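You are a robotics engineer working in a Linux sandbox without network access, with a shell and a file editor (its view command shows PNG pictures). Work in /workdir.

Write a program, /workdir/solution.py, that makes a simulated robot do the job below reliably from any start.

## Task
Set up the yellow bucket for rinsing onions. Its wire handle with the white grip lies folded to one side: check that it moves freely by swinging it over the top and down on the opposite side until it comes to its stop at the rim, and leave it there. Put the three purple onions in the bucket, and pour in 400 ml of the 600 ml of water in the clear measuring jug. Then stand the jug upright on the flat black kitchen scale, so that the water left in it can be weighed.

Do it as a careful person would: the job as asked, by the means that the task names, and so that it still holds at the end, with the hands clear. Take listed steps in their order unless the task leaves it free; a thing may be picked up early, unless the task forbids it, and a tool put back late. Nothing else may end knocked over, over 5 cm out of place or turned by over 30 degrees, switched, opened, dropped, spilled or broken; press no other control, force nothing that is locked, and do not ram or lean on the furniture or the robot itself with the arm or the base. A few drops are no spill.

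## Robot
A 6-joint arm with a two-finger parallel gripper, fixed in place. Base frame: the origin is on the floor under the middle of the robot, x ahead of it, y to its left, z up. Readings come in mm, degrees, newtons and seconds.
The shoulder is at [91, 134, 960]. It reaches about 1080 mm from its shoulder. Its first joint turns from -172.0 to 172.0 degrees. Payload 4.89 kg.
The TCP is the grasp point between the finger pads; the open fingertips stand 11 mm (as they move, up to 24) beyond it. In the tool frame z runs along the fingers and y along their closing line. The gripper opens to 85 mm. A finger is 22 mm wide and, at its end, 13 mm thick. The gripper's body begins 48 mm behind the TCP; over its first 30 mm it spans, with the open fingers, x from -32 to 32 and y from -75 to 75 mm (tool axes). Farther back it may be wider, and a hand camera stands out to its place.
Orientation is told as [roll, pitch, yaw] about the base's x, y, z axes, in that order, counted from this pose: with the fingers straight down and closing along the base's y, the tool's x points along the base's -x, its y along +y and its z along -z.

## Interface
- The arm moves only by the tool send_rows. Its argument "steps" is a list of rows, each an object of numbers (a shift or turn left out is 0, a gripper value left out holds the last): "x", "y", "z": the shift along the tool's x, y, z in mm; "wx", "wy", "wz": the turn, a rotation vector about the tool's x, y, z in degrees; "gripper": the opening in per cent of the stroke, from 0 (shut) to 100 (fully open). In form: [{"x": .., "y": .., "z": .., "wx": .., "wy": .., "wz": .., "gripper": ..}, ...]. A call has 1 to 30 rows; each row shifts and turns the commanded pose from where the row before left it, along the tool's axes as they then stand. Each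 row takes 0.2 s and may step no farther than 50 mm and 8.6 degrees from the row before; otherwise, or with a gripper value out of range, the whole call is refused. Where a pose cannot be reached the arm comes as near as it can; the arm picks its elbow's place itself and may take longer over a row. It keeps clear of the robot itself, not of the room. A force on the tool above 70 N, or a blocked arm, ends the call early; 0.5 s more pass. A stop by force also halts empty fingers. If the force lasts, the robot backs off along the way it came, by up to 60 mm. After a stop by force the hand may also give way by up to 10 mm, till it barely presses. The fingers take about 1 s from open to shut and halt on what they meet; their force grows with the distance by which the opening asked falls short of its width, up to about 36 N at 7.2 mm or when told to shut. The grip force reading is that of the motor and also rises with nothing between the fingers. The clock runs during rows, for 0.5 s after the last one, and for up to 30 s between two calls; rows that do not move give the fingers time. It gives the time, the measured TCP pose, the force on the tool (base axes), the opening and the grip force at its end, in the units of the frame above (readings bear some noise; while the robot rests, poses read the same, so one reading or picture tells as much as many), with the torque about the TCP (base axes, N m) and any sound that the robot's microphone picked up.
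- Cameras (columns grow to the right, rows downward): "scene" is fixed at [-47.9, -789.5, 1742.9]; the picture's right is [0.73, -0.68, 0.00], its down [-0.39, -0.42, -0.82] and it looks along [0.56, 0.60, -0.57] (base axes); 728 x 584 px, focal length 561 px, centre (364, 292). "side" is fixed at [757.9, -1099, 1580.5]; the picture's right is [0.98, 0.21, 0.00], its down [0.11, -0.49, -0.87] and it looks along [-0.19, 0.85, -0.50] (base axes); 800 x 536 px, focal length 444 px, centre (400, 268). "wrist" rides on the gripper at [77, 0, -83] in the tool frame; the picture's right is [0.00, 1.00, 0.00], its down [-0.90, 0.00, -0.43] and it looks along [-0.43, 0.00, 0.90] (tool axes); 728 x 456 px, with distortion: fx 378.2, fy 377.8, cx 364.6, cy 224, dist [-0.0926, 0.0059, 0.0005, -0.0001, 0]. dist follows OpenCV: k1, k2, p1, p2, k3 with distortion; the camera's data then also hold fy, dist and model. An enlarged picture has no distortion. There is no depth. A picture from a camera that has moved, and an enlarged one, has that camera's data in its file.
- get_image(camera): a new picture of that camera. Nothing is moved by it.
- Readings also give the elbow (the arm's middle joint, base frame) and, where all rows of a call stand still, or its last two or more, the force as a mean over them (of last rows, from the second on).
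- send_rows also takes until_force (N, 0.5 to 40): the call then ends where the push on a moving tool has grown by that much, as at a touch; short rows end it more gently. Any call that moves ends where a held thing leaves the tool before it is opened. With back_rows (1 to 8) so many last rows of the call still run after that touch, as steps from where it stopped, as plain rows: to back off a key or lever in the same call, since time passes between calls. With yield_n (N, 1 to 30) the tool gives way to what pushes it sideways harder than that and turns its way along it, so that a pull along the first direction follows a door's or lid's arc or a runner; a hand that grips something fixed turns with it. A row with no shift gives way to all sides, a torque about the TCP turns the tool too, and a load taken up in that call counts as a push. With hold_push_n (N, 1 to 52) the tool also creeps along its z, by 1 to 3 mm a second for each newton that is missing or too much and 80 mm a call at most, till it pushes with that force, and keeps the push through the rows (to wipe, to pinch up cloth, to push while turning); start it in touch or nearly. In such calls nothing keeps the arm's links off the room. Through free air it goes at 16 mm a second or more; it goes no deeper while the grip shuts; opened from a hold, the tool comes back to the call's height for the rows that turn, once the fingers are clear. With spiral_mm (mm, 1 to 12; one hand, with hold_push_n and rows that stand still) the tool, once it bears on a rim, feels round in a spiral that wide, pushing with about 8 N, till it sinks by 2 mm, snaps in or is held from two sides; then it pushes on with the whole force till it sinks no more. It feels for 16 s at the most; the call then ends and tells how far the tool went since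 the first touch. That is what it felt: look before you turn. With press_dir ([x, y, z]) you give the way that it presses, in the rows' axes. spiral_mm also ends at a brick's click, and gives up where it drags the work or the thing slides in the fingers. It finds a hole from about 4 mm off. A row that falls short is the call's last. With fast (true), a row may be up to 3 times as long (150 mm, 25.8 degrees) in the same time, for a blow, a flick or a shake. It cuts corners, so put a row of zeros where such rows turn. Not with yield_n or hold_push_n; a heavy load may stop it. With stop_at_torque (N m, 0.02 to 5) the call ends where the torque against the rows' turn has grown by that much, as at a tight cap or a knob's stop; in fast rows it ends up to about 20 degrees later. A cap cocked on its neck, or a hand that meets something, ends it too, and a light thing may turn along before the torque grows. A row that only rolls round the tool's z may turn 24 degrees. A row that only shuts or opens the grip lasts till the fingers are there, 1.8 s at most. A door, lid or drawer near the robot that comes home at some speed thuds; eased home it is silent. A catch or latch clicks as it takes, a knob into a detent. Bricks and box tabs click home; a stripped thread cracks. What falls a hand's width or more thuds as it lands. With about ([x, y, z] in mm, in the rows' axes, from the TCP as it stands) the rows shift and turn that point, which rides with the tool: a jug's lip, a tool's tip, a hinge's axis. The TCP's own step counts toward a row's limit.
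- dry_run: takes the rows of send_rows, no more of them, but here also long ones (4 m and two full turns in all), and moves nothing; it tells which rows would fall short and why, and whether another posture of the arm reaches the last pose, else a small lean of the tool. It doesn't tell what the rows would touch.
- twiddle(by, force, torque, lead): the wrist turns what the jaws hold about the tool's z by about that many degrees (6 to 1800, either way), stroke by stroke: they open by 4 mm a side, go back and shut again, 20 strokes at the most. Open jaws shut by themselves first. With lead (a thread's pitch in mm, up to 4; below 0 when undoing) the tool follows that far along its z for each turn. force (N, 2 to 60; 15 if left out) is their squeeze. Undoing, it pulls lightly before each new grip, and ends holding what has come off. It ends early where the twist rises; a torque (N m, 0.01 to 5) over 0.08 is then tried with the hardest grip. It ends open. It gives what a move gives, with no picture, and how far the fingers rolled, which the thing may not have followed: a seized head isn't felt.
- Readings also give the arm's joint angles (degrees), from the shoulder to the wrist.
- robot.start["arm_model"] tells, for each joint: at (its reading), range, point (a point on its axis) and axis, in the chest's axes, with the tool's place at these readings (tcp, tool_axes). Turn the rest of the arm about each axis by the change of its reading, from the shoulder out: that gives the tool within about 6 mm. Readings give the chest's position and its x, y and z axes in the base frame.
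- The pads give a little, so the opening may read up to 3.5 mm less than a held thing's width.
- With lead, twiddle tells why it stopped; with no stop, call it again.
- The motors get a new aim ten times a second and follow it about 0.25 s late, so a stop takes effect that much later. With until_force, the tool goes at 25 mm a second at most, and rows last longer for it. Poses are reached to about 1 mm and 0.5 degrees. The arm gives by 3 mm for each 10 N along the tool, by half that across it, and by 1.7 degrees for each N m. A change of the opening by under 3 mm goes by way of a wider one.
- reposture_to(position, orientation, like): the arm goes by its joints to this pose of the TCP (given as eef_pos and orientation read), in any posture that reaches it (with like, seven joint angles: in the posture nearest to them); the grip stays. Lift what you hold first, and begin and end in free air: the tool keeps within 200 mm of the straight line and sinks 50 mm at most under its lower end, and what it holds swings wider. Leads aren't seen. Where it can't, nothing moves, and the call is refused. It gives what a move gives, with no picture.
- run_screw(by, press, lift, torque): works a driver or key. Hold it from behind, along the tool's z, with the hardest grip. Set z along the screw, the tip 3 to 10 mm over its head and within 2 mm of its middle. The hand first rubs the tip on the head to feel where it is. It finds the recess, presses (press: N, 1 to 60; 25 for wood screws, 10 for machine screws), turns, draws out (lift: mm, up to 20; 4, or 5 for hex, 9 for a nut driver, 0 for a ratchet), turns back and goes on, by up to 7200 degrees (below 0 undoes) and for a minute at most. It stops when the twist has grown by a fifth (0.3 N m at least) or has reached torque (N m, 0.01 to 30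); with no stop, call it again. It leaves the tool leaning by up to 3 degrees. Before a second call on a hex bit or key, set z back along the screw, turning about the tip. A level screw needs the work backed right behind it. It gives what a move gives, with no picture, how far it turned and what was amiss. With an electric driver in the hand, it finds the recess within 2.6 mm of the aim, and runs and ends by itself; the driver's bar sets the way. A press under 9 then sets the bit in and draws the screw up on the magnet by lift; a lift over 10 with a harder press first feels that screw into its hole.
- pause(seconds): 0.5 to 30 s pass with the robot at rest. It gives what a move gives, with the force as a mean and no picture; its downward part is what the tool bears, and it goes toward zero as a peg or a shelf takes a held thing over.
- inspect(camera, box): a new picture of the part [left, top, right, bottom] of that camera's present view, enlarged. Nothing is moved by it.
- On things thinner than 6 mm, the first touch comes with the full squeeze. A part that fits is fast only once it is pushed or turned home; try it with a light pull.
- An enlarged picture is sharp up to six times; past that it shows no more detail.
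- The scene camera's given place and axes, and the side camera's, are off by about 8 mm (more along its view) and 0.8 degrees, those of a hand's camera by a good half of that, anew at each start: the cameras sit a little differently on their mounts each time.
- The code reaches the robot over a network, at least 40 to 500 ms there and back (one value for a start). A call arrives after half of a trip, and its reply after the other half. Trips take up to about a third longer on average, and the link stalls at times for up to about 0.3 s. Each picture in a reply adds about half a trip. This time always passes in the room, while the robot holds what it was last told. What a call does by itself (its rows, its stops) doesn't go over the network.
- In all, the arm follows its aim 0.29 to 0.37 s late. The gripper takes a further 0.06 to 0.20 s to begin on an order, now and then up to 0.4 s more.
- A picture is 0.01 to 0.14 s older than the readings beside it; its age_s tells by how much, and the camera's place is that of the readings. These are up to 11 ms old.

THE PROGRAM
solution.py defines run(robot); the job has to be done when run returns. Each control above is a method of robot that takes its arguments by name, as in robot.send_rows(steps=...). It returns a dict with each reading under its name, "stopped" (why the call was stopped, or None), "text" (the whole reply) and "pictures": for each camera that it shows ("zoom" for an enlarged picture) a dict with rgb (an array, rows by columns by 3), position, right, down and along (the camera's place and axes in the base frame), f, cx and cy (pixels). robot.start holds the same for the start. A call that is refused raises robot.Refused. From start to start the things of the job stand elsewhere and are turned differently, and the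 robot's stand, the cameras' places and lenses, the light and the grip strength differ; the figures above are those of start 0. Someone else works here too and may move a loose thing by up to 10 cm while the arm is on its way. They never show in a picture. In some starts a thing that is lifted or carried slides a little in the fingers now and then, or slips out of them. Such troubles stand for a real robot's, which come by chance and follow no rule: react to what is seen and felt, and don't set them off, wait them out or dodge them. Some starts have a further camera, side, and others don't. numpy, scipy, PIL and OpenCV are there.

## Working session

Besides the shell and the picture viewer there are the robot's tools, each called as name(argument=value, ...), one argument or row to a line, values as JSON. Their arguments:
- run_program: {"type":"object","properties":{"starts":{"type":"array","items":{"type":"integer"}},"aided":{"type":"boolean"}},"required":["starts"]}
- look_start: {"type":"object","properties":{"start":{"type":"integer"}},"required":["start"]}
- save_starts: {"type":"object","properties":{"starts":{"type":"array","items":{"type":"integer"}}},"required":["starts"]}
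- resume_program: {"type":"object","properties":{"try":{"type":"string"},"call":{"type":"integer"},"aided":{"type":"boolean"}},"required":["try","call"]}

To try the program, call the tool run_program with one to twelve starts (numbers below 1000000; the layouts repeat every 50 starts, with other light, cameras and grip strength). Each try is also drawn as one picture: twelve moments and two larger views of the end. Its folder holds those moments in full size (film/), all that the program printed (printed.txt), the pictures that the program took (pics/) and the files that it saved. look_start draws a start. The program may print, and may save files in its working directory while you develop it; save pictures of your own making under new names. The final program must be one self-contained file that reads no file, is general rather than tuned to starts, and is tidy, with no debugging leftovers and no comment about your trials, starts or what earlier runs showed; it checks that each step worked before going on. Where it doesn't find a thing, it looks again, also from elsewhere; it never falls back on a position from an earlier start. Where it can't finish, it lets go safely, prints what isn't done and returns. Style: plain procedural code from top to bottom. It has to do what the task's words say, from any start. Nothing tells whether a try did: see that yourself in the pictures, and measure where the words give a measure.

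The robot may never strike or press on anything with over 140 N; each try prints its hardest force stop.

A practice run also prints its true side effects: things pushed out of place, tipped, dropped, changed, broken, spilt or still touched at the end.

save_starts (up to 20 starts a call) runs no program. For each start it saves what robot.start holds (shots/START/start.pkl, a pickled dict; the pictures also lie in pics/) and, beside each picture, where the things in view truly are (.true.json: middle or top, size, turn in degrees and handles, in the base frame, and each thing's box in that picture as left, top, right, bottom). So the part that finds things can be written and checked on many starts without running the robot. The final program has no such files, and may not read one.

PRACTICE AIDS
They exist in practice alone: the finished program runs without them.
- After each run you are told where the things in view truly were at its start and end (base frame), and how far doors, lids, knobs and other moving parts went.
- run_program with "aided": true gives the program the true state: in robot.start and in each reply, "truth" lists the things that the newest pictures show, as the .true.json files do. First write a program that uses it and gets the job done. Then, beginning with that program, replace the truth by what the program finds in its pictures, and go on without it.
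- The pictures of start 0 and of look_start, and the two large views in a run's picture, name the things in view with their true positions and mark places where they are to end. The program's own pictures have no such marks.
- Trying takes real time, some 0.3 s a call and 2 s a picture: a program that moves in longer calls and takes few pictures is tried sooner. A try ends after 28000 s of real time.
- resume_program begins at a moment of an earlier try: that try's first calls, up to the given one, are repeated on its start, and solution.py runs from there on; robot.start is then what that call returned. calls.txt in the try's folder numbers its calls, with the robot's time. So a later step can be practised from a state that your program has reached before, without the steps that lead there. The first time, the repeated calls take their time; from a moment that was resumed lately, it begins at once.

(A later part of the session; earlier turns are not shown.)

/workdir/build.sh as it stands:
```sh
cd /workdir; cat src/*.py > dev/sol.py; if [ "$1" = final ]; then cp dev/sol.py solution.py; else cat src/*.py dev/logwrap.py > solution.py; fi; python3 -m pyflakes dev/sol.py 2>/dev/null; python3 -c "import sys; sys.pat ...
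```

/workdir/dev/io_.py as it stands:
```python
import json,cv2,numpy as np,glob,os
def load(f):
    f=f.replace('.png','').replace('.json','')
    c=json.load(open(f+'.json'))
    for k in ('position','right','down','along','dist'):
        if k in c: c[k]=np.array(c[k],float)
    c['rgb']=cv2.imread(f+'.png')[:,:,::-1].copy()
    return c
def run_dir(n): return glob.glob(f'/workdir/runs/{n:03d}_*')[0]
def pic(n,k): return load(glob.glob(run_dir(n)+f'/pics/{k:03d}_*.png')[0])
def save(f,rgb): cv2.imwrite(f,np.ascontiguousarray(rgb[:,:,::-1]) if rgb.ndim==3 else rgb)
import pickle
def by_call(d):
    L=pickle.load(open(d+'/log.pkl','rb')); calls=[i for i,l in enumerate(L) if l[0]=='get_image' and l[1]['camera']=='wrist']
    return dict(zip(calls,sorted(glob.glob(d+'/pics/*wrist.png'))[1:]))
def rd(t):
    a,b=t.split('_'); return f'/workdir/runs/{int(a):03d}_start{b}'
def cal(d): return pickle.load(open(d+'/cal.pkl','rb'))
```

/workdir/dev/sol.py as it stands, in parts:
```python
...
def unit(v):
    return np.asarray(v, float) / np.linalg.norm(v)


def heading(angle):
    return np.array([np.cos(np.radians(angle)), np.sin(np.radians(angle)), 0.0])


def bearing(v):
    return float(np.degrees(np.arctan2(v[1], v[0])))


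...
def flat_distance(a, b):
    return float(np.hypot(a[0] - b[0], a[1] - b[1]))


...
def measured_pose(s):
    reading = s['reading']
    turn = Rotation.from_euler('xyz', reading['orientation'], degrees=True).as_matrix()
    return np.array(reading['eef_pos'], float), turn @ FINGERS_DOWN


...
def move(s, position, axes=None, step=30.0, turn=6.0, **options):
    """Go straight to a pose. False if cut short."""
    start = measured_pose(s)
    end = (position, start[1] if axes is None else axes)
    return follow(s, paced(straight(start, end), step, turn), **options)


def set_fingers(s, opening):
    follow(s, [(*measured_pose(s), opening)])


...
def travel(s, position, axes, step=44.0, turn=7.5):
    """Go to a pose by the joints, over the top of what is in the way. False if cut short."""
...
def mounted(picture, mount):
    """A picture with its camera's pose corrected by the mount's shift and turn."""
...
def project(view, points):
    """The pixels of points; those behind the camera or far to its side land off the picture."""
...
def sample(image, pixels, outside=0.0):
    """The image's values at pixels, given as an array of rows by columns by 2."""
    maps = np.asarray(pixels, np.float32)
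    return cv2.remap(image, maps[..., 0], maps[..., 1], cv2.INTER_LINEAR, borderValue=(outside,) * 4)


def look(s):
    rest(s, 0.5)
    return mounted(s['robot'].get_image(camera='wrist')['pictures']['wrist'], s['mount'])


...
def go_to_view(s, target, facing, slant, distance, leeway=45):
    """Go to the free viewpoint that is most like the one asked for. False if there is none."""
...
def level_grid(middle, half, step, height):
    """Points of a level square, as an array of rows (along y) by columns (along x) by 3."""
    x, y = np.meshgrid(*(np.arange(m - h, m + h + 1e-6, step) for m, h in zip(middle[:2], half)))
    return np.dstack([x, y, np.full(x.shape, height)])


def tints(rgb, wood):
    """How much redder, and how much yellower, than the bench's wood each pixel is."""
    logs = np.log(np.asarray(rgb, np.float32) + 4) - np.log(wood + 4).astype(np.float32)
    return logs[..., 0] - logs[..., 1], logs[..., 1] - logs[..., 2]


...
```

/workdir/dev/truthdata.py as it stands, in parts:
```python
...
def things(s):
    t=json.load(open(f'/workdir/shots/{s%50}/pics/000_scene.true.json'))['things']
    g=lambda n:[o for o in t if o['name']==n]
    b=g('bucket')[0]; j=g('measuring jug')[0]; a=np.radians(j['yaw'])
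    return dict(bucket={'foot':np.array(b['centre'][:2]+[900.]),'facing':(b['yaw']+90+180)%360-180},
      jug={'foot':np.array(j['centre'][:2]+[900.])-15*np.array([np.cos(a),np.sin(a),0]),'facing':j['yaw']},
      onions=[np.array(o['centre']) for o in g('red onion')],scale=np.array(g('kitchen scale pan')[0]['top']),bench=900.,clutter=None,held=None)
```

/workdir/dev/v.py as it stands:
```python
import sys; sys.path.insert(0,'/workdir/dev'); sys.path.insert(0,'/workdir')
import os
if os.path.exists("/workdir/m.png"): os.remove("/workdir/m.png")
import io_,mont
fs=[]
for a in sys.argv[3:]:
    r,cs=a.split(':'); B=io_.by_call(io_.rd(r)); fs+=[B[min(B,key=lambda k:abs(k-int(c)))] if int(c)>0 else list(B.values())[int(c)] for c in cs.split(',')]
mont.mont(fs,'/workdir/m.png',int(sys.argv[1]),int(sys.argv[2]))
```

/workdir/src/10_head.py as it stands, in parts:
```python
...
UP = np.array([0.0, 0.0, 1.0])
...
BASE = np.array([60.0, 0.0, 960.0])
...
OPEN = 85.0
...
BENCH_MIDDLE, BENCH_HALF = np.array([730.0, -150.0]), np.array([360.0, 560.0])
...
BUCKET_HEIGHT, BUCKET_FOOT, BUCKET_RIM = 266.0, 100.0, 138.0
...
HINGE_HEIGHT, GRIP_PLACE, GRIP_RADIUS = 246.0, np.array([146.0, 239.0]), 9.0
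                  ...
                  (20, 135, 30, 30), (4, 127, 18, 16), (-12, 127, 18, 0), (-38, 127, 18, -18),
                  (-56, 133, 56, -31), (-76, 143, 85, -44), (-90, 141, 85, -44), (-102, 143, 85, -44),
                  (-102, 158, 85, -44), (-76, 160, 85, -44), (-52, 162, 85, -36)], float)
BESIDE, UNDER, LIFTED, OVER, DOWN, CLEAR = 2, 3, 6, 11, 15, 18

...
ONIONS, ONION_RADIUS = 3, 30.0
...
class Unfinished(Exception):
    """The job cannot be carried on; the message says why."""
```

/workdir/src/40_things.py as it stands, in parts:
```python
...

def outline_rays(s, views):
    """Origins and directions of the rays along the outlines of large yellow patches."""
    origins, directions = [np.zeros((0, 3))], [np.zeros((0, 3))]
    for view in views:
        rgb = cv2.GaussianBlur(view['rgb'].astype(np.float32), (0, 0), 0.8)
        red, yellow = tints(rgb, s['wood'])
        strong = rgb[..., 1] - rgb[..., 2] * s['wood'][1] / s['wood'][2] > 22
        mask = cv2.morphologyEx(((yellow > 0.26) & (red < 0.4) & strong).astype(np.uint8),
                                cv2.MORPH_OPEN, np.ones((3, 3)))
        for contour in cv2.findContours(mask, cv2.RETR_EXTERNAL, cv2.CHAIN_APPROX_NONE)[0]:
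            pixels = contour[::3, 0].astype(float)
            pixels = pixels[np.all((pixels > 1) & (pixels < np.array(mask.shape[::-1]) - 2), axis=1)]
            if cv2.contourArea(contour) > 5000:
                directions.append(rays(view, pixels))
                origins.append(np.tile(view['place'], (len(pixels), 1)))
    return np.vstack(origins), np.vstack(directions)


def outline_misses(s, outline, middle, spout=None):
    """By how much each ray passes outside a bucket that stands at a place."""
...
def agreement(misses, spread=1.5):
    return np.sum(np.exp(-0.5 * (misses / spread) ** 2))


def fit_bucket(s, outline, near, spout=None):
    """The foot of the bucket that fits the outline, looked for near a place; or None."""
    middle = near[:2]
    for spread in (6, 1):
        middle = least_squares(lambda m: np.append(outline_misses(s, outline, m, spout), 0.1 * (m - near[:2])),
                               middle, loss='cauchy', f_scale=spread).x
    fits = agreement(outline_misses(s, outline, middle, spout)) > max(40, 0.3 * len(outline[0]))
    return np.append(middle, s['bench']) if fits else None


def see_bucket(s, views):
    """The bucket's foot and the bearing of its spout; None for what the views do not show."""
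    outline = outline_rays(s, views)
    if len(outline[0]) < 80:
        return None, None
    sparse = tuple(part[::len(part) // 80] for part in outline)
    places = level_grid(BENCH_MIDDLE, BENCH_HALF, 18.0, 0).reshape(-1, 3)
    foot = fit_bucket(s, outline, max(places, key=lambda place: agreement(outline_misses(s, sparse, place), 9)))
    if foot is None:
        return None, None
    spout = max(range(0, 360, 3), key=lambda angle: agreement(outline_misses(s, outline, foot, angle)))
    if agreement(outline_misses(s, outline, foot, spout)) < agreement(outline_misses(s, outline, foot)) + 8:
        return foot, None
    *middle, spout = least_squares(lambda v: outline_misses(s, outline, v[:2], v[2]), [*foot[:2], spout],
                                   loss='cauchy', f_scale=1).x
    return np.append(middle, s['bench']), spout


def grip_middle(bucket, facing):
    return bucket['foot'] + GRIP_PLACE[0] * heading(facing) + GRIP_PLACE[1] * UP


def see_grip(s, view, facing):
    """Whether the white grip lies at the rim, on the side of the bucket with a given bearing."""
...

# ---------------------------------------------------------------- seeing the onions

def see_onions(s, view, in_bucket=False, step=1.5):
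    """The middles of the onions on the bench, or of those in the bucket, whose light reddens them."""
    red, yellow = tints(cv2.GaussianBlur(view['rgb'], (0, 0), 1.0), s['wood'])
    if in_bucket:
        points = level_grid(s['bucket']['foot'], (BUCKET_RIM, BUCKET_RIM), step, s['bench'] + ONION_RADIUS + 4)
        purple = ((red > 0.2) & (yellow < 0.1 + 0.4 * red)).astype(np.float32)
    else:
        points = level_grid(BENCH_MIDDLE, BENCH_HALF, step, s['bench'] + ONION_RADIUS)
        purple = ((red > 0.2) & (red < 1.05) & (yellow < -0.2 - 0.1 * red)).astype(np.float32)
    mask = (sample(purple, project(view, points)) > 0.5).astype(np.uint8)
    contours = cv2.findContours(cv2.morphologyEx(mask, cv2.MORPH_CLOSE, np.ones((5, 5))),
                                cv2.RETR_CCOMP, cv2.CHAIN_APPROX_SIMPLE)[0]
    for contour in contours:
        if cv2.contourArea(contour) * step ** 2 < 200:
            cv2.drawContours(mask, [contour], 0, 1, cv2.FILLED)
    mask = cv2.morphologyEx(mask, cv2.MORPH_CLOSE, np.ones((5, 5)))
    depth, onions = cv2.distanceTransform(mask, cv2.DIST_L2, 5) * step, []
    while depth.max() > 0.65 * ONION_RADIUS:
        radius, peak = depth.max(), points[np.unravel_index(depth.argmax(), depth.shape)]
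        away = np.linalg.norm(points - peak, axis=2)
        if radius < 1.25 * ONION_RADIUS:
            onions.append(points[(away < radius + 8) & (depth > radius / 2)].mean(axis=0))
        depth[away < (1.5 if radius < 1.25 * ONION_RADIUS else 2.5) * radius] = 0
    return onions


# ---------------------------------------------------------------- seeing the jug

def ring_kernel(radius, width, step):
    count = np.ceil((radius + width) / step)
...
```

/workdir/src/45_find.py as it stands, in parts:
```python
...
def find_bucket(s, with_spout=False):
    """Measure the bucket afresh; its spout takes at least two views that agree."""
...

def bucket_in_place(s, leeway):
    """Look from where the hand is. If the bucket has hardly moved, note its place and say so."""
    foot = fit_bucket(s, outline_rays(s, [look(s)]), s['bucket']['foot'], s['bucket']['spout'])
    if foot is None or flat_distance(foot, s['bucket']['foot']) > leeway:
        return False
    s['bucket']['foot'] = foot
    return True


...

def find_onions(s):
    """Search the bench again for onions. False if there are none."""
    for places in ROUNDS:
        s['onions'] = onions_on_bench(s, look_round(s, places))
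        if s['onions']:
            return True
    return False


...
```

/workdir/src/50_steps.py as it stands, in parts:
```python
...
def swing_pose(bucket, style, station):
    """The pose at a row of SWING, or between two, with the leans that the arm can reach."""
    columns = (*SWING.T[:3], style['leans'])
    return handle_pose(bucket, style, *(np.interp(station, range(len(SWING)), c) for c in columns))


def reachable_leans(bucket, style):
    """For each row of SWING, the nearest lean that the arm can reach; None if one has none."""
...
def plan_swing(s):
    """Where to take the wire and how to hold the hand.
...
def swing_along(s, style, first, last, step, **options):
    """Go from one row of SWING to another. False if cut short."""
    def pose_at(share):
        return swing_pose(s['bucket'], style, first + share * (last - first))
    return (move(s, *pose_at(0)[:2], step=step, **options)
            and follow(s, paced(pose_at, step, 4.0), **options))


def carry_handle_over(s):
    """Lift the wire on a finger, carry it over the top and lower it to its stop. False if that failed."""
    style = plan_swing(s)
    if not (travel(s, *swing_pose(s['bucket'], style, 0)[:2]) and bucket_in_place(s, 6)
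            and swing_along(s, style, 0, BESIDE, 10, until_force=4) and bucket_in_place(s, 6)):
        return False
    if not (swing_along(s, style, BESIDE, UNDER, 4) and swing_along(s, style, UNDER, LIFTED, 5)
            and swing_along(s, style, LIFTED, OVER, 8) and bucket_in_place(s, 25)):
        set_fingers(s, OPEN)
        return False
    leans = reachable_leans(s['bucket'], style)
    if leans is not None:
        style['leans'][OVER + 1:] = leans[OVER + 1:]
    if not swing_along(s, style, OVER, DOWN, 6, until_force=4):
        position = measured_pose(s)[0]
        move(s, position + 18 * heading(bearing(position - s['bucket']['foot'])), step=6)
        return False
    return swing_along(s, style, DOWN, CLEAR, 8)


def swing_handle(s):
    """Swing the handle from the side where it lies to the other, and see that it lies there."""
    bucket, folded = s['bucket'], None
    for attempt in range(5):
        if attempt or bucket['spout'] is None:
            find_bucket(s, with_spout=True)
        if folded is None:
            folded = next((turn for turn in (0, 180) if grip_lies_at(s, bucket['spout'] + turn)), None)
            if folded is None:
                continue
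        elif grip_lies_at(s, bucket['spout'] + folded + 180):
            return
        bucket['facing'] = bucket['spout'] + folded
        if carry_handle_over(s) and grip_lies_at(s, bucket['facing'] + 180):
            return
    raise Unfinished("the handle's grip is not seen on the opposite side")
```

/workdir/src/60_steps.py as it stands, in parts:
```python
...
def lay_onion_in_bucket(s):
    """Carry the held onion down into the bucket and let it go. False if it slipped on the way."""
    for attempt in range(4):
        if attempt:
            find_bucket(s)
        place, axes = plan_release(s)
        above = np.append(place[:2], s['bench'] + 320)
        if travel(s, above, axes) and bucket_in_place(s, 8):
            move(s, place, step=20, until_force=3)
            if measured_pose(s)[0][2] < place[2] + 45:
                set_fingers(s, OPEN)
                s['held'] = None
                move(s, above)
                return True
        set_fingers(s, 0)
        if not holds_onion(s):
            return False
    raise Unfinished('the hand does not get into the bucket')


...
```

```bash
cd /workdir; python3 - <<'EOF'
p='src/10_head.py'; t=open(p).read()
t=t.replace('''(-76, 143, 85, -44), (-90, 141, 85, -44), (-102, 143, 85, -44),
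                  (-102, 158, 85, -44), (-76, 160, 85, -44), (-52, 162, 85, -36)], float)
BESIDE, UNDER, LIFTED, OVER, DOWN, CLEAR = 2, 3, 6, 11, 15, 18''','''(-76, 141, 85, -44), (-89, 141, 85, -44), (-91, 158, 85, -44),
                  (-76, 160, 85, -44), (-52, 162, 85, -36)], float)
BESIDE, UNDER, LIFTED, OVER, DOWN, CLEAR = 2, 3, 6, 11, 14, 17''')
open(p,'w').write(t)

p='src/40_things.py'; t=open(p).read()
t=t.replace('''def outline_rays(s, views):''','''def yellow_mask(s, view):
    rgb = cv2.GaussianBlur(view['rgb'].astype(np.float32), (0, 0), 0.8)
    red, yellow = tints(rgb, s['wood'])
    strong = rgb[..., 1] - rgb[..., 2] * s['wood'][1] / s['wood'][2] > 22
    return cv2.morphologyEx(((yellow > 0.26) & (red < 0.4) & strong).astype(np.uint8), cv2.MORPH_OPEN, np.ones((3, 3)))


def outline_rays(s, views):''')
t=t.replace('''        rgb = cv2.GaussianBlur(view['rgb'].astype(np.float32), (0, 0), 0.8)
        red, yellow = tints(rgb, s['wood'])
        strong = rgb[..., 1] - rgb[..., 2] * s['wood'][1] / s['wood'][2] > 22
        mask = cv2.morphologyEx(((yellow > 0.26) & (red < 0.4) & strong).astype(np.uint8),
                                cv2.MORPH_OPEN, np.ones((3, 3)))
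''','''        mask = yellow_mask(s, view)
''')
t=t.replace('''    """The foot of the bucket that fits the outline, looked for near a place; or None."""''','''    """The foot of the bucket that fits the outline, looked for near a place; or None.

    Rays well inside the bucket's shape do not count against it: they edge what is in front of it.
    """''')
t=t.replace('''    fits = agreement(outline_misses(s, outline, middle, spout)) > max(40, 0.3 * len(outline[0]))
    return np.append(middle, s['bench']) if fits else None''','''    misses = outline_misses(s, outline, middle, spout)
    return np.append(middle, s['bench']) if agreement(misses) > max(40, 0.45 * np.sum(misses > -4)) else None''')
t=t.replace('''# ---------------------------------------------------------------- seeing the onions''','''def see_no_grip(s, view, facing, angles):
    """Whether only the yellow bucket shows where the grip would be at these angles from upright."""
    a = np.radians(angles)[:, None, None]
    points = (s['bucket']['foot'] + HINGE_HEIGHT * UP + np.arange(-30, 31, 3)[:, None] * heading(facing + 90)
              + (GRIP_PLACE[0] + 3) * (np.sin(a) * heading(facing) + np.cos(a) * UP))
    return sample(yellow_mask(s, view), project(view, points)).mean(axis=1).min() > 0.8


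# ---------------------------------------------------------------- seeing the onions''')
a=t.index("def see_onions("); b=t.index("# ---------------------------------------------------------------- seeing the jug")
t=t[:a]+'''def see_onions(s, view, in_bucket=False, step=1.5):
    """The middles of the onions on the bench, or of those in the bucket.

    They are reddish discs of the right size, and much of each is purple, save in the bucket's yellow light.
    """
    red, yellow = tints(cv2.GaussianBlur(view['rgb'], (0, 0), 1.0), s['wood'])
    if in_bucket:
        points = level_grid(s['bucket']['foot'], (BUCKET_RIM, BUCKET_RIM), step, s['bench'] + ONION_RADIUS + 4)
        reddish = purple = (red > 0.2) & (yellow < 0.1 + 0.4 * red)
    else:
        points = level_grid(BENCH_MIDDLE, BENCH_HALF, step, s['bench'] + ONION_RADIUS)
        reddish, purple = (red > 0.17) & (yellow < -0.04), yellow < -0.17 - 0.12 * red
    pixels = project(view, points)
    mask, purple = (sample(part.astype(np.uint8), pixels) for part in (reddish, purple))
    mask = cv2.morphologyEx(mask, cv2.MORPH_CLOSE, np.ones((5, 5)))
    for contour in cv2.findContours(mask, cv2.RETR_CCOMP, cv2.CHAIN_APPROX_SIMPLE)[0]:
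        if cv2.contourArea(contour) * step ** 2 < 600:
            cv2.drawContours(mask, [contour], 0, 1, cv2.FILLED)
    depth, onions = cv2.distanceTransform(mask, cv2.DIST_L2, 5) * step, []
    while depth.max() > 0.65 * ONION_RADIUS:
        radius, peak = depth.max(), points[np.unravel_index(depth.argmax(), depth.shape)]
        away = np.linalg.norm(points - peak, axis=2)
        if radius < 1.3 * ONION_RADIUS and purple[away < radius].mean() > 0.3:
            onions.append(points[(away < radius + 4) & (depth > radius / 2)].mean(axis=0))
        depth[away < 1.5 * radius] = 0
    return onions


'''+t[b:]
open(p,'w').write(t)

p='src/45_find.py'; t=open(p).read()
a=t.index("def bucket_in_place("); b=t.index("def find_onions(")
t=t[:a]+'''def bucket_in_place(s, view, leeway):
    """Whether a view shows the bucket near where it was; if so, its place is noted."""
    foot = fit_bucket(s, outline_rays(s, [view]), s['bucket']['foot'], s['bucket']['spout'])
    if foot is None or flat_distance(foot, s['bucket']['foot']) > leeway:
        return False
    s['bucket']['foot'] = foot
    return True


def find_grip(s, likely):
    """On which side the handle lies, as a turn from the spout (0 or 180); None if that is not clear.

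    The rim may hide the far side from the hand. The handle lies there if it is neither seen on the
    near side nor standing up.
    """
    bucket, bare = s['bucket'], []
    for turn in (likely, 180 - likely):
        side = bucket['spout'] + turn
        if not go_to_view(s, grip_middle(bucket, side), side + 180, 30, 230, 90):
            continue
        view = look(s)
        if not bucket_in_place(s, view, 12):
            return None
        if see_grip(s, view, side):
            return turn
        if unit(view['place'] - grip_middle(bucket, side)) @ heading(side) > 0.15 and see_no_grip(s, view, side, [93]):
            bare.append(turn)
    if len(bare) == 1 and go_to_view(s, bucket['foot'] + HINGE_HEIGHT * UP, bearing(bucket['foot'] - BASE), 10, 360, 180):
        if see_no_grip(s, look(s), bucket['spout'], range(-14, 15, 2)):
            return 180 - bare[0]
    return None


'''+t[b:]
open(p,'w').write(t)

p='src/50_steps.py'; t=open(p).read()
a=t.index("def carry_handle_over(")
t=t[:a]+'''def carry_handle_over(s):
    """Lift the wire on a finger, carry it over the top and lower it to its stop. False if cut short."""
    style = plan_swing(s)
    if not (travel(s, *swing_pose(s['bucket'], style, 0)[:2]) and bucket_in_place(s, look(s), 6)
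            and swing_along(s, style, 0, BESIDE, 10, until_force=4) and bucket_in_place(s, look(s), 6)):
        return False
    if not (swing_along(s, style, BESIDE, UNDER, 4) and swing_along(s, style, UNDER, LIFTED, 5)
            and swing_along(s, style, LIFTED, OVER, 8) and bucket_in_place(s, look(s), 25)):
        set_fingers(s, OPEN)
        return False
    leans = reachable_leans(s['bucket'], style)
    if leans is not None:
        style['leans'][OVER + 1:] = leans[OVER + 1:]
    if swing_along(s, style, OVER, DOWN, 6, until_force=4):
        return swing_along(s, style, DOWN, CLEAR, 8)
    position = measured_pose(s)[0]
    move(s, position + 18 * heading(bearing(position - s['bucket']['foot'])), step=6)
    return False


def swing_handle(s):
    """Swing the handle from the side where it lies to the other, and see that it lies there."""
    bucket, folded, measured = s['bucket'], None, s['bucket']['spout'] is not None
    for _ in range(6):
        if not measured:
            find_bucket(s, with_spout=True)
        lies = find_grip(s, 0 if folded is None else 180 - folded)
        folded = lies if folded is None else folded
        if lies is not None and lies != folded:
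            return
        if lies is None and (measured or folded is None):
            measured = False
            continue
        bucket['facing'] = bucket['spout'] + folded
        measured = carry_handle_over(s)
    raise Unfinished("the handle is not seen to lie on the opposite side")
'''
open(p,'w').write(t)
p='src/60_steps.py'; t=open(p).read()
t=t.replace("bucket_in_place(s, 8)","bucket_in_place(s, look(s), 8)")
open(p,'w').write(t)
EOF
sh build.sh; cat > dev/t_on.py <<'EOF'
import sys,time; sys.path.insert(0,'/workdir/dev'); sys.path.insert(0,'/workdir')
import numpy as np,cv2,sol,io_,truthdata,glob
np.set_printoptions(precision=1,suppress=True,linewidth=200)
for d in sorted(sum([glob.glob(f'runs/{p}*') for p in sys.argv[1:]],[])):
    st=int(d.split('start')[1]); T=truthdata.things(st); s=io_.cal(d)
    V=[sol.mounted(io_.load(f),s['mount']) for f in sorted(glob.glob(d+'/pics/*wrist.png'))[1:6]]
    print(d,[[round(min(sol.flat_distance(o,k) for k in T['onions'])) for o in sol.see_onions(s,v)] for v in V])
EOF
python3 dev/t_on.py 013 021; python3 - <<'EOF'
import sys; sys.path.insert(0,'/workdir/dev')
import numpy as np,sol,io_
def V(r,c):
    d=io_.rd(r); s=io_.cal(d); B=io_.by_call(d); return s,sol.mounted(io_.load(B[min(B,key=lambda k:abs(k-c))]),s['mount'])
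s,v=V('21_17',265); print(sol.see_onions(s,v))
for c in (49,52,55): s,v=V('21_0',c); print(sol.see_onions(s,v))
s,v=V('21_0',60); print(sol.fit_bucket(s,sol.outline_rays(s,[v]),np.array([618,176,900.]),-1), sol.fit_bucket(s,sol.outline_rays(s,[v]),np.array([658,176,900.]),-1))
s,v=V('21_44',24); s['bucket']={'foot':np.array([651,253,899.])}; print(sol.see_no_grip(s,v,199,[93]))
s,v=V('21_0',46); s['bucket']={'foot':np.array([618,176,899.])}; print(sol.see_no_grip(s,v,179,[93]))
EOF
```

```text
runs/013_start0 [[2, 3, 4], [3, 3, 4], [3, 3, 6], [1, 1, 2], [2, 3, 4]]
runs/013_start12 [[2, 2, 2], [1, 2, 2], [2, 4, 2], [1, 1, 9], [2, 2]]
runs/013_start38 [[1, 2, 1], [1, 2, 4], [3], [1, 1, 2], [2, 3]]
runs/013_start41 [[1, 3, 2], [1, 2, 2], [3], [1, 1, 2], [0, 2, 1]]
runs/013_start44 [[2, 3, 3], [1, 4, 4], [2, 5], [1, 1, 1], [0, 3, 4]]
runs/013_start46 [[1, 3, 4], [2, 1, 4], [2, 3, 3], [0, 2], [1, 3, 5]]
runs/021_start0 [[2, 2, 4], [2, 3, 3], [2, 2, 8], [1, 1, 2], [2, 3, 3]]
runs/021_start17 [[3, 5, 4], [3, 4, 5], [1, 3, 4], [1, 2, 2], [3, 4, 6]]
runs/021_start44 [[1, 3, 3], [0, 5, 3], [2, 5], [1, 2, 1], [0, 3, 5]]
runs/021_start46 [[1, 3, 3], [2, 1, 4], [2, 3, 3], [1, 3], [1, 3, 4]]
[array([ 763.51676829, -227.32469512,  928.50823675])]
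[array([ 769.25714286, -131.39642857,  929.82554332]), array([774.58774834, -31.4486755 , 929.82554332])]
[array([774.5125    , -31.1609375 , 929.82554332]), array([ 772.43700787, -126.46456693,  929.82554332])]
[array([774.92816901, -31.32394366, 929.82554332])]
None None
True
False
```

```bash
cd /workdir; python3 - <<'EOF'
import sys; sys.path.insert(0,'/workdir/dev')
import numpy as np,sol,io_,cv2
def V(r,c):
    d=io_.rd(r); s=io_.cal(d); B=io_.by_call(d); return s,sol.mounted(io_.load(B[min(B,key=lambda k:abs(k-c))]),s['mount'])
ims=[]
for r,c,f,sp in (('21_0',60,[618,176,900.],-1),('21_0',33,[614,174,900.],-1),('21_17',60,[715,228,900.],273),('21_0',25,[619,173,900.],0)):
    s,v=V(r,c); o=sol.outline_rays(s,[v]); m=sol.outline_misses(s,o,np.array(f),sp); print(len(m),sol.agreement(m),np.histogram(m,[-200,-10,-4,-2,-1,0,1,2,4,10,200])[0])
    im=v['rgb'].copy()
    for p,x in zip(sol.project(v,o[0]+o[1]*100),m): cv2.circle(im,(int(p[0]),int(p[1])),2,(0,255,0) if abs(x)<1.5 else (0,0,255) if x<0 else (255,0,0),-1)
    ims.append(im)
io_.save('m.png',np.vstack([np.hstack(ims[:2]),np.hstack(ims[2:])]))
EOF
```

```text
580 219.36632875706903 [298  18   5  72  59 117  11   0   0   0]
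726 214.69982469061637 [447  17  10  15 128  47  62   0   0   0]
616 225.16992221822437 [303  48   9  74 133  49   0   0   0   0]
639 287.3490097795935 [263  28  13   8 137 123  38  19  10   0]
```

View /workdir/m.png

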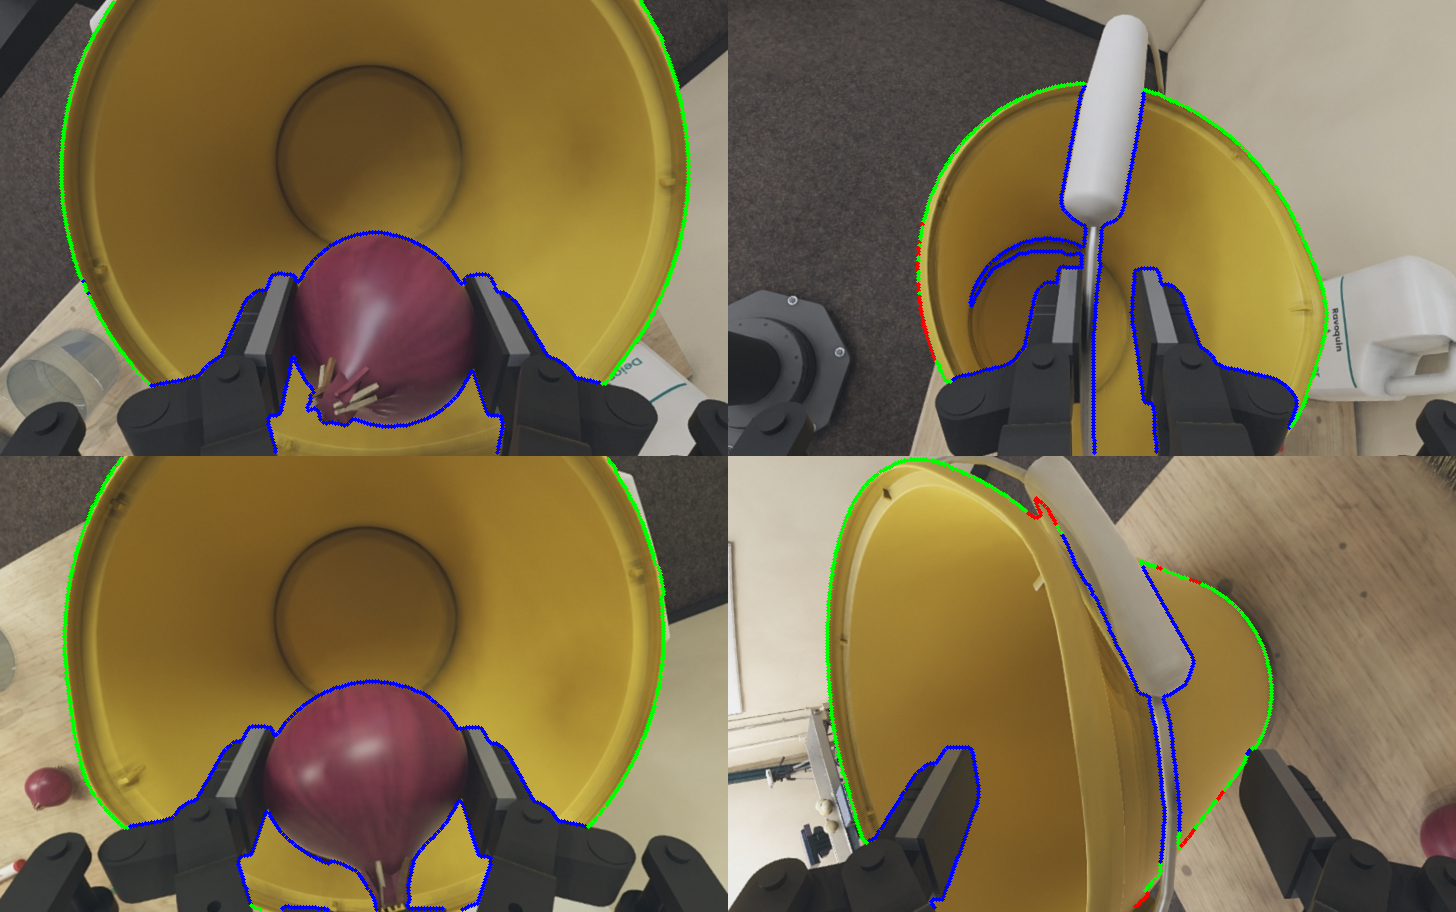

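```bash
cd /workdir; python3 - <<'EOF'
p='src/40_things.py'; t=open(p).read()
t=t.replace('''    for spread in (6, 1):
        middle = least_squares(lambda m: np.append(outline_misses(s, outline, m, spout), 0.1 * (m - near[:2])),
                               middle, loss='cauchy', f_scale=spread).x''','''    for spread in (8, 4, 2):
        middle = least_squares(lambda m: outline_misses(s, outline, m, spout), middle,
                               loss='arctan', f_scale=spread, x_scale=0.01).x''')
t=t.replace("""                                   loss='cauchy', f_scale=1).x
    return np.append(middle, s['bench']), spout""","""                                   loss='arctan', f_scale=2).x
    return np.append(middle, s['bench']), spout""")
t=t.replace(".mean(axis=1).min() > 0.8",".mean(axis=1).min() > 0.6")
open(p,'w').write(t)
EOF
sh build.sh; python3 - <<'EOF'
import sys; sys.path.insert(0,'/workdir/dev')
import numpy as np,sol,io_,cv2
np.set_printoptions(precision=1,suppress=True,linewidth=200)
def V(r,c):
    d=io_.rd(r); s=io_.cal(d); B=io_.by_call(d); return s,sol.mounted(io_.load(B[min(B,key=lambda k:abs(k-c))]),s['mount'])
for r,c,f,sp in (('21_0',60,[618,176,900.],-1),('21_0',33,[614,174,900.],-1),('21_17',60,[715,228,900.],273),('21_0',25,[619,173,900.],0),('21_0',21,[619,173,900.],0),('21_44',18,[651,253,900.],19),('21_17',25,[711,225,900.],273)):
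    s,v=V(r,c); o=sol.outline_rays(s,[v]); f=np.array(f); e=lambda a:None if a is None else (a-f)[:2]
    print([e(sol.fit_bucket(s,o,f+d,sp)) for d in ([0,0,0],[8,0,0],[0,-15,0],[-30,0,0],[60,60,0])],e(sol.see_bucket(s,[v])[0]))
EOF
```

```text
[array([0.6, 1. ]), array([0.6, 1. ]), array([0.6, 1. ]), None, None] [0.7 1. ]
[array([-1. , -0.8]), array([-1. , -0.8]), array([-1. , -0.8]), array([-1. , -0.8]), None] [-1. -1.]
[array([ 0.2, -0.1]), array([ 0.2, -0.1]), array([ 0.2, -0.1]), array([ 0.2, -0.1]), None] [ 0.3 -0. ]
[array([ 0.5, -0.2]), array([ 0.5, -0.2]), array([ 0.5, -0.2]), array([ 0.5, -0.2]), None] [ 0.5 -0.2]
[array([ 1.5, -1.6]), array([ 1.5, -1.6]), array([ 1.5, -1.6]), array([ 1.5, -1.6]), array([ 1.5, -1.6])] [ 1.5 -1.4]
[array([-0.5,  1.4]), array([-0.5,  1.4]), array([-0.5,  1.4]), array([-0.5,  1.4]), array([-0.5,  1.4])] [-0.5  1.5]
[array([-0.8, -0.5]), array([-0.8, -0.5]), array([-0.8, -0.5]), array([-0.8, -0.5]), None] [-0.9 -0.4]
```

run_program(
  starts=[0,44,46,17],
)

```text
start 0: the program ran to its end; ended at 531 s after 161 calls; force stops 0; side effects: none; picture: runs/022_start0/film.png
truly, at the start (base frame, mm): bucket handle middle [752.0, 172.0, 1138.0], turned to -93.0 degrees (shut 93.0, open -93.0); red onion middle [769.0, -133.0, 932.0], turned -38.0 degrees; bucket middle [619.0, 173.0, 1032.0], turned -90.0 degrees; red onion middle [775.0, -32.0, 931.0], turned 8.0 degrees; red onion middle [851.0, -309.0, 926.0], turned 114.0 degrees; measuring jug middle [583.0, -273.0, 972.0], turned 48.0 degrees; kitchen scale pan top [662.0, -600.0, 918.0], turned -90.0 degrees
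truly, at the end (base frame, mm): bucket handle middle [483.0, 180.0, 1138.0], turned to 93.0 degrees (shut 93.0, open -93.0); red onion middle [553.0, 207.0, 934.0], turned -165.0 degrees; bucket middle [615.0, 177.0, 1032.0], turned -91.0 degrees; red onion middle [650.0, 148.0, 934.0], turned 23.0 degrees; red onion middle [646.0, 209.0, 930.0], turned 171.0 degrees; measuring jug middle [651.0, -590.0, 990.0], turned 135.0 degrees; kitchen scale pan top [662.0, -600.0, 918.0], turned -90.0 degrees; kitchen scale middle [644.0, -600.0, 909.0], turned -90.0 degrees; small sizing ring middle [705.0, -759.0, 936.0], turned 0.0 degrees; large sizing ring middle [860.0, -664.0, 949.0], turned 0.0 degrees; kitchen scale tare button middle [558.0, -655.0, 919.0], slid to -0.0 (shut 0.0, open 2.0); marker pen middle [874.0, -500.0, 909.0], turned -82.0 degrees; lid middle [1024.0, -570.0, 996.0], turned -90.0 degrees
truly, parts that move: bucket handle turns from 93 (shut) to -93 (open) degrees: -93 at the start, -93 to 93 on the way, 93 at the end; spray bottle trigger turns from 0 (shut) to 20 (open) degrees: -0 at the start, -0 to -0 on the way, -0 at the end; left packing bench drawer slides from 0 (shut) to 415 (open) mm: 0 at the start, 0 to 0 on the way, 0 at the end; kitchen scale tare button slides from 0 (shut) to 2 (open) mm: -0 at the start, -0 to -0 on the way, -0 at the end; right packing bench drawer slides from 0 (shut) to 415 (open) mm: 0 at the start, 0 to 0 on the way, 0 at the end
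poured 389 ml
The job is done.

start 44: the program ran to its end; ended at 149 s after 82 calls; force stops 0; side effects: none; picture: runs/022_start44/film.png
truly, at the start (base frame, mm): bucket handle middle [776.0, 297.0, 1138.0], turned to -93.0 degrees (shut 93.0, open -93.0); red onion middle [573.0, -120.0, 932.0], turned -125.0 degrees; bucket middle [651.0, 253.0, 1032.0], turned -71.0 degrees; red onion middle [780.0, -232.0, 931.0], turned -167.0 degrees; red onion middle [878.0, -334.0, 926.0], turned -7.0 degrees; measuring jug middle [548.0, -285.0, 972.0], turned 88.0 degrees; kitchen scale pan top [662.0, -550.0, 918.0], turned -90.0 degrees
truly, at the end (base frame, mm): bucket handle middle [776.0, 297.0, 1138.0], turned to -93.0 degrees (shut 93.0, open -93.0); red onion middle [573.0, -120.0, 932.0], turned -125.0 degrees; bucket middle [651.0, 253.0, 1032.0], turned -71.0 degrees; red onion middle [780.0, -232.0, 931.0], turned -167.0 degrees; red onion middle [878.0, -334.0, 926.0], turned -7.0 degrees; measuring jug middle [548.0, -285.0, 972.0], turned 88.0 degrees; kitchen scale pan top [662.0, -550.0, 918.0], turned -90.0 degrees
truly, parts that move: bucket handle turns from 93 (shut) to -93 (open) degrees: -93 at the start, -93 to -93 on the way, -93 at the end; kitchen scale tare button slides from 0 (shut) to 2 (open) mm: -0 at the start, -0 to -0 on the way, -0 at the end; spray bottle trigger turns from 0 (shut) to 20 (open) degrees: -0 at the start, -0 to -0 on the way, -0 at the end
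Not done: swing the handle over, put the onions in the bucket, pour the water, stand the jug on the scale. Why: the handle is not seen to lie on the opposite side.

start 46: the program ran to its end; ended at 169 s after 107 calls; force stops 0; side effects: none; picture: runs/022_start46/film.png
truly, at the start (base frame, mm): bucket handle middle [802.0, 273.0, 1138.0], turned to -93.0 degrees (shut 93.0, open -93.0); red onion middle [685.0, -155.0, 932.0], turned -119.0 degrees; bucket middle [669.0, 274.0, 1032.0], turned -90.0 degrees; red onion middle [537.0, -163.0, 931.0], turned -74.0 degrees; red onion middle [928.0, -164.0, 926.0], turned -13.0 degrees; measuring jug middle [632.0, -375.0, 972.0], turned -11.0 degrees; kitchen scale pan top [612.0, -550.0, 918.0], turned -90.0 degrees
truly, at the end (base frame, mm): bucket handle middle [802.0, 273.0, 1138.0], turned to -93.0 degrees (shut 93.0, open -93.0); red onion middle [685.0, -155.0, 932.0], turned -119.0 degrees; bucket middle [669.0, 274.0, 1032.0], turned -90.0 degrees; red onion middle [537.0, -163.0, 931.0], turned -74.0 degrees; red onion middle [928.0, -164.0, 926.0], turned -13.0 degrees; measuring jug middle [632.0, -375.0, 972.0], turned -11.0 degrees; kitchen scale pan top [612.0, -550.0, 918.0], turned -90.0 degrees
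truly, parts that move: bucket handle turns from 93 (shut) to -93 (open) degrees: -93 at the start, -93 to -93 on the way, -93 at the end; kitchen scale tare button slides from 0 (shut) to 2 (open) mm: -0 at the start, -0 to -0 on the way, -0 at the end; spray bottle trigger turns from 0 (shut) to 20 (open) degrees: -0 at the start, -0 to -0 on the way, -0 at the end
Not done: swing the handle over, put the onions in the bucket, pour the water, stand the jug on the scale. Why: the handle is not seen to lie on the opposite side.

start 17: the program ran to its end; ended at 372 s after 169 calls; force stops 0; side effects: none; picture: runs/022_start17/film.png
truly, at the start (base frame, mm): bucket handle middle [719.0, 93.0, 1138.0], turned to -93.0 degrees (shut 93.0, open -93.0); red onion middle [610.0, -14.0, 932.0], turned -47.0 degrees; bucket middle [711.0, 225.0, 1032.0], turned -177.0 degrees; red onion middle [752.0, -35.0, 931.0], turned -92.0 degrees; red onion middle [764.0, -228.0, 926.0], turned -101.0 degrees; measuring jug middle [592.0, -234.0, 972.0], turned 25.0 degrees; kitchen scale pan top [662.0, -550.0, 918.0], turned -90.0 degrees
truly, at the end (base frame, mm): bucket handle middle [708.0, 360.0, 1138.0], turned to 93.0 degrees (shut 93.0, open -93.0); red onion middle [722.0, 225.0, 936.0], turned -8.0 degrees; bucket middle [715.0, 228.0, 1032.0], turned -177.0 degrees; red onion middle [665.0, 188.0, 927.0], turned -63.0 degrees; red onion middle [643.0, 253.0, 933.0], turned -161.0 degrees; measuring jug middle [592.0, -234.0, 972.0], turned 25.0 degrees; kitchen scale pan top [662.0, -550.0, 918.0], turned -90.0 degrees; spray bottle trigger middle [1054.0, -133.0, 1125.0], turned to -0.0 degrees (shut 0.0, open 20.0); scrubbing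 brush middle [874.0, -17.0, 942.0], turned -90.0 degrees
truly, parts that move: bucket handle turns from 93 (shut) to -93 (open) degrees: -93 at the start, -93 to 93 on the way, 93 at the end; kitchen scale tare button slides from 0 (shut) to 2 (open) mm: -0 at the start, -0 to -0 on the way, -0 at the end; spray bottle trigger turns from 0 (shut) to 20 (open) degrees: -0 at the start, -0 to -0 on the way, -0 at the end; left packing bench drawer slides from 0 (shut) to 415 (open) mm: 0 at the start, 0 to 0 on the way, 0 at the end
Not done: pour the water, stand the jug on the scale. Why: the jug could not be taken.
```

```bash
cd /workdir; n(){ grep -vE "fit_bucket|see_onions|see_clutter" runs/$1/notes.txt | sed 's/t= *[0-9.]* //; s/  (.*s)$//; s/: the force on the tool changed.*tool got//' | cut -c1-130; }; n 022_start0 | tail -52; echo; n 022_start44 | sed -n 5,16p; echo; n 022_start17 | grep -A14 -m1 find_scale; python3 dev/v.py 3 480 22_0:-1,-2,-3,-4,-5,-6 22_44:18,21 22_17:114
```

```text
  50 sight_onion -> [774.8, -31.4, 928.9]
  52 take_onion -> True
  52 plan_release -> [[626.6, 167.9, 973.9],arr]
  55 bucket_in_place -> True
  58 lay_onion_in_bucket -> True
  61 sight_onion -> [767.0, -132.5, 928.9]
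  64 sight_onion -> [767.5, -133.0, 928.9]
  67 sight_onion -> [770.7, -134.8, 928.9]
  69 take_onion -> True
  69 plan_release -> [[630.8, 177.4, 973.9],arr]
  72 bucket_in_place -> True
  73 STOP stopped in row 15 at [632.3, 177.3, 985.7] gap 67.0
  75 lay_onion_in_bucket -> True
  78 sight_onion -> [850.8, -308.5, 928.9]
  81 sight_onion -> [851.0, -308.4, 928.9]
  84 sight_onion -> [853.1, -309.0, 928.9]
  86 take_onion -> True
  86 plan_release -> [[631.6, 177.7, 973.9],arr]
  89 bucket_in_place -> True
  90 STOP stopped in row 15 at [632.1, 177.6, 985.4] gap 56.2
  92 lay_onion_in_bucket -> True
  95 see_bucket -> [[615.2, 177.7, 898.9],-1.1]
  95 count_onions_in_bucket -> 3
  98 see_scale -> [663.0, -600.0, 917.9]
  98 find_scale -> None
 102 see_jug -> [572.5, -284.0, 898.9]
 105 see_jug -> [572.5, -284.0, 898.9]
 108 see_jug -> [572.5, -284.0, 898.9]
 108 best_bearing -> 48.3
 108 find_jug -> None
 108 plan_pour -> [-60,fn]
 108 plan_hold -> {slant:0,roll:0}
 111 see_jug -> [573.0, -283.5, 898.9]
 111 jug_in_place -> True
 114 see_jug -> [574.5, -283.5, 898.9]
 114 jug_in_place -> True
 116 load -> 1.0
 119 load -> 756.4
 119 take_jug -> None
 119 plan_pour -> [-60,fn]
 123 see_bucket -> [[614.9, 177.8, 898.9],None]
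 124 load -> 754.3
 128 load -> 763.5
 131 load -> 755.4
 134 load -> 704.4
 137 load -> 585.1
 140 load -> 483.2
 143 load -> 384.3
 146 load -> 361.9
 149 load -> 364.9
 154 STOP stopped in row 12 at [594.6, -533.3, 1015.7] gap 21.7
 156 set_down -> True

  15 survey -> None
  18 bucket_in_place -> True
  18 see_grip -> False
  18 see_no_grip -> True
  21 see_no_grip -> False
  21 find_grip -> None
  24 see_bucket -> [[650.2, 252.6, 898.4],19.9]
  27 see_bucket -> [[650.8, 251.7, 898.4],20.7]
  27 see_bucket -> [[650.5, 252.3, 898.4],20.1]
  27 find_bucket -> None
  30 bucket_in_place -> True
  30 see_grip -> False

  97 find_scale -> None
 101 see_jug -> [578.5, -239.0, 897.7]
 104 see_jug -> [578.5, -240.5, 897.7]
 107 see_jug -> [577.0, -239.0, 897.7]
 107 best_bearing -> 25.1
 107 find_jug -> None
 107 plan_pour -> None
 107 plan_pour -> None
 107 plan_pour -> None
 107 plan_pour -> [-170,fn]
 107 plan_hold -> {slant:12,roll:180}
 110 see_jug -> None
 110 jug_in_place -> False
 115 see_jug -> [578.5, -240.5, 897.7]
 118 see_jug -> [578.5, -240.5, 897.7]
```

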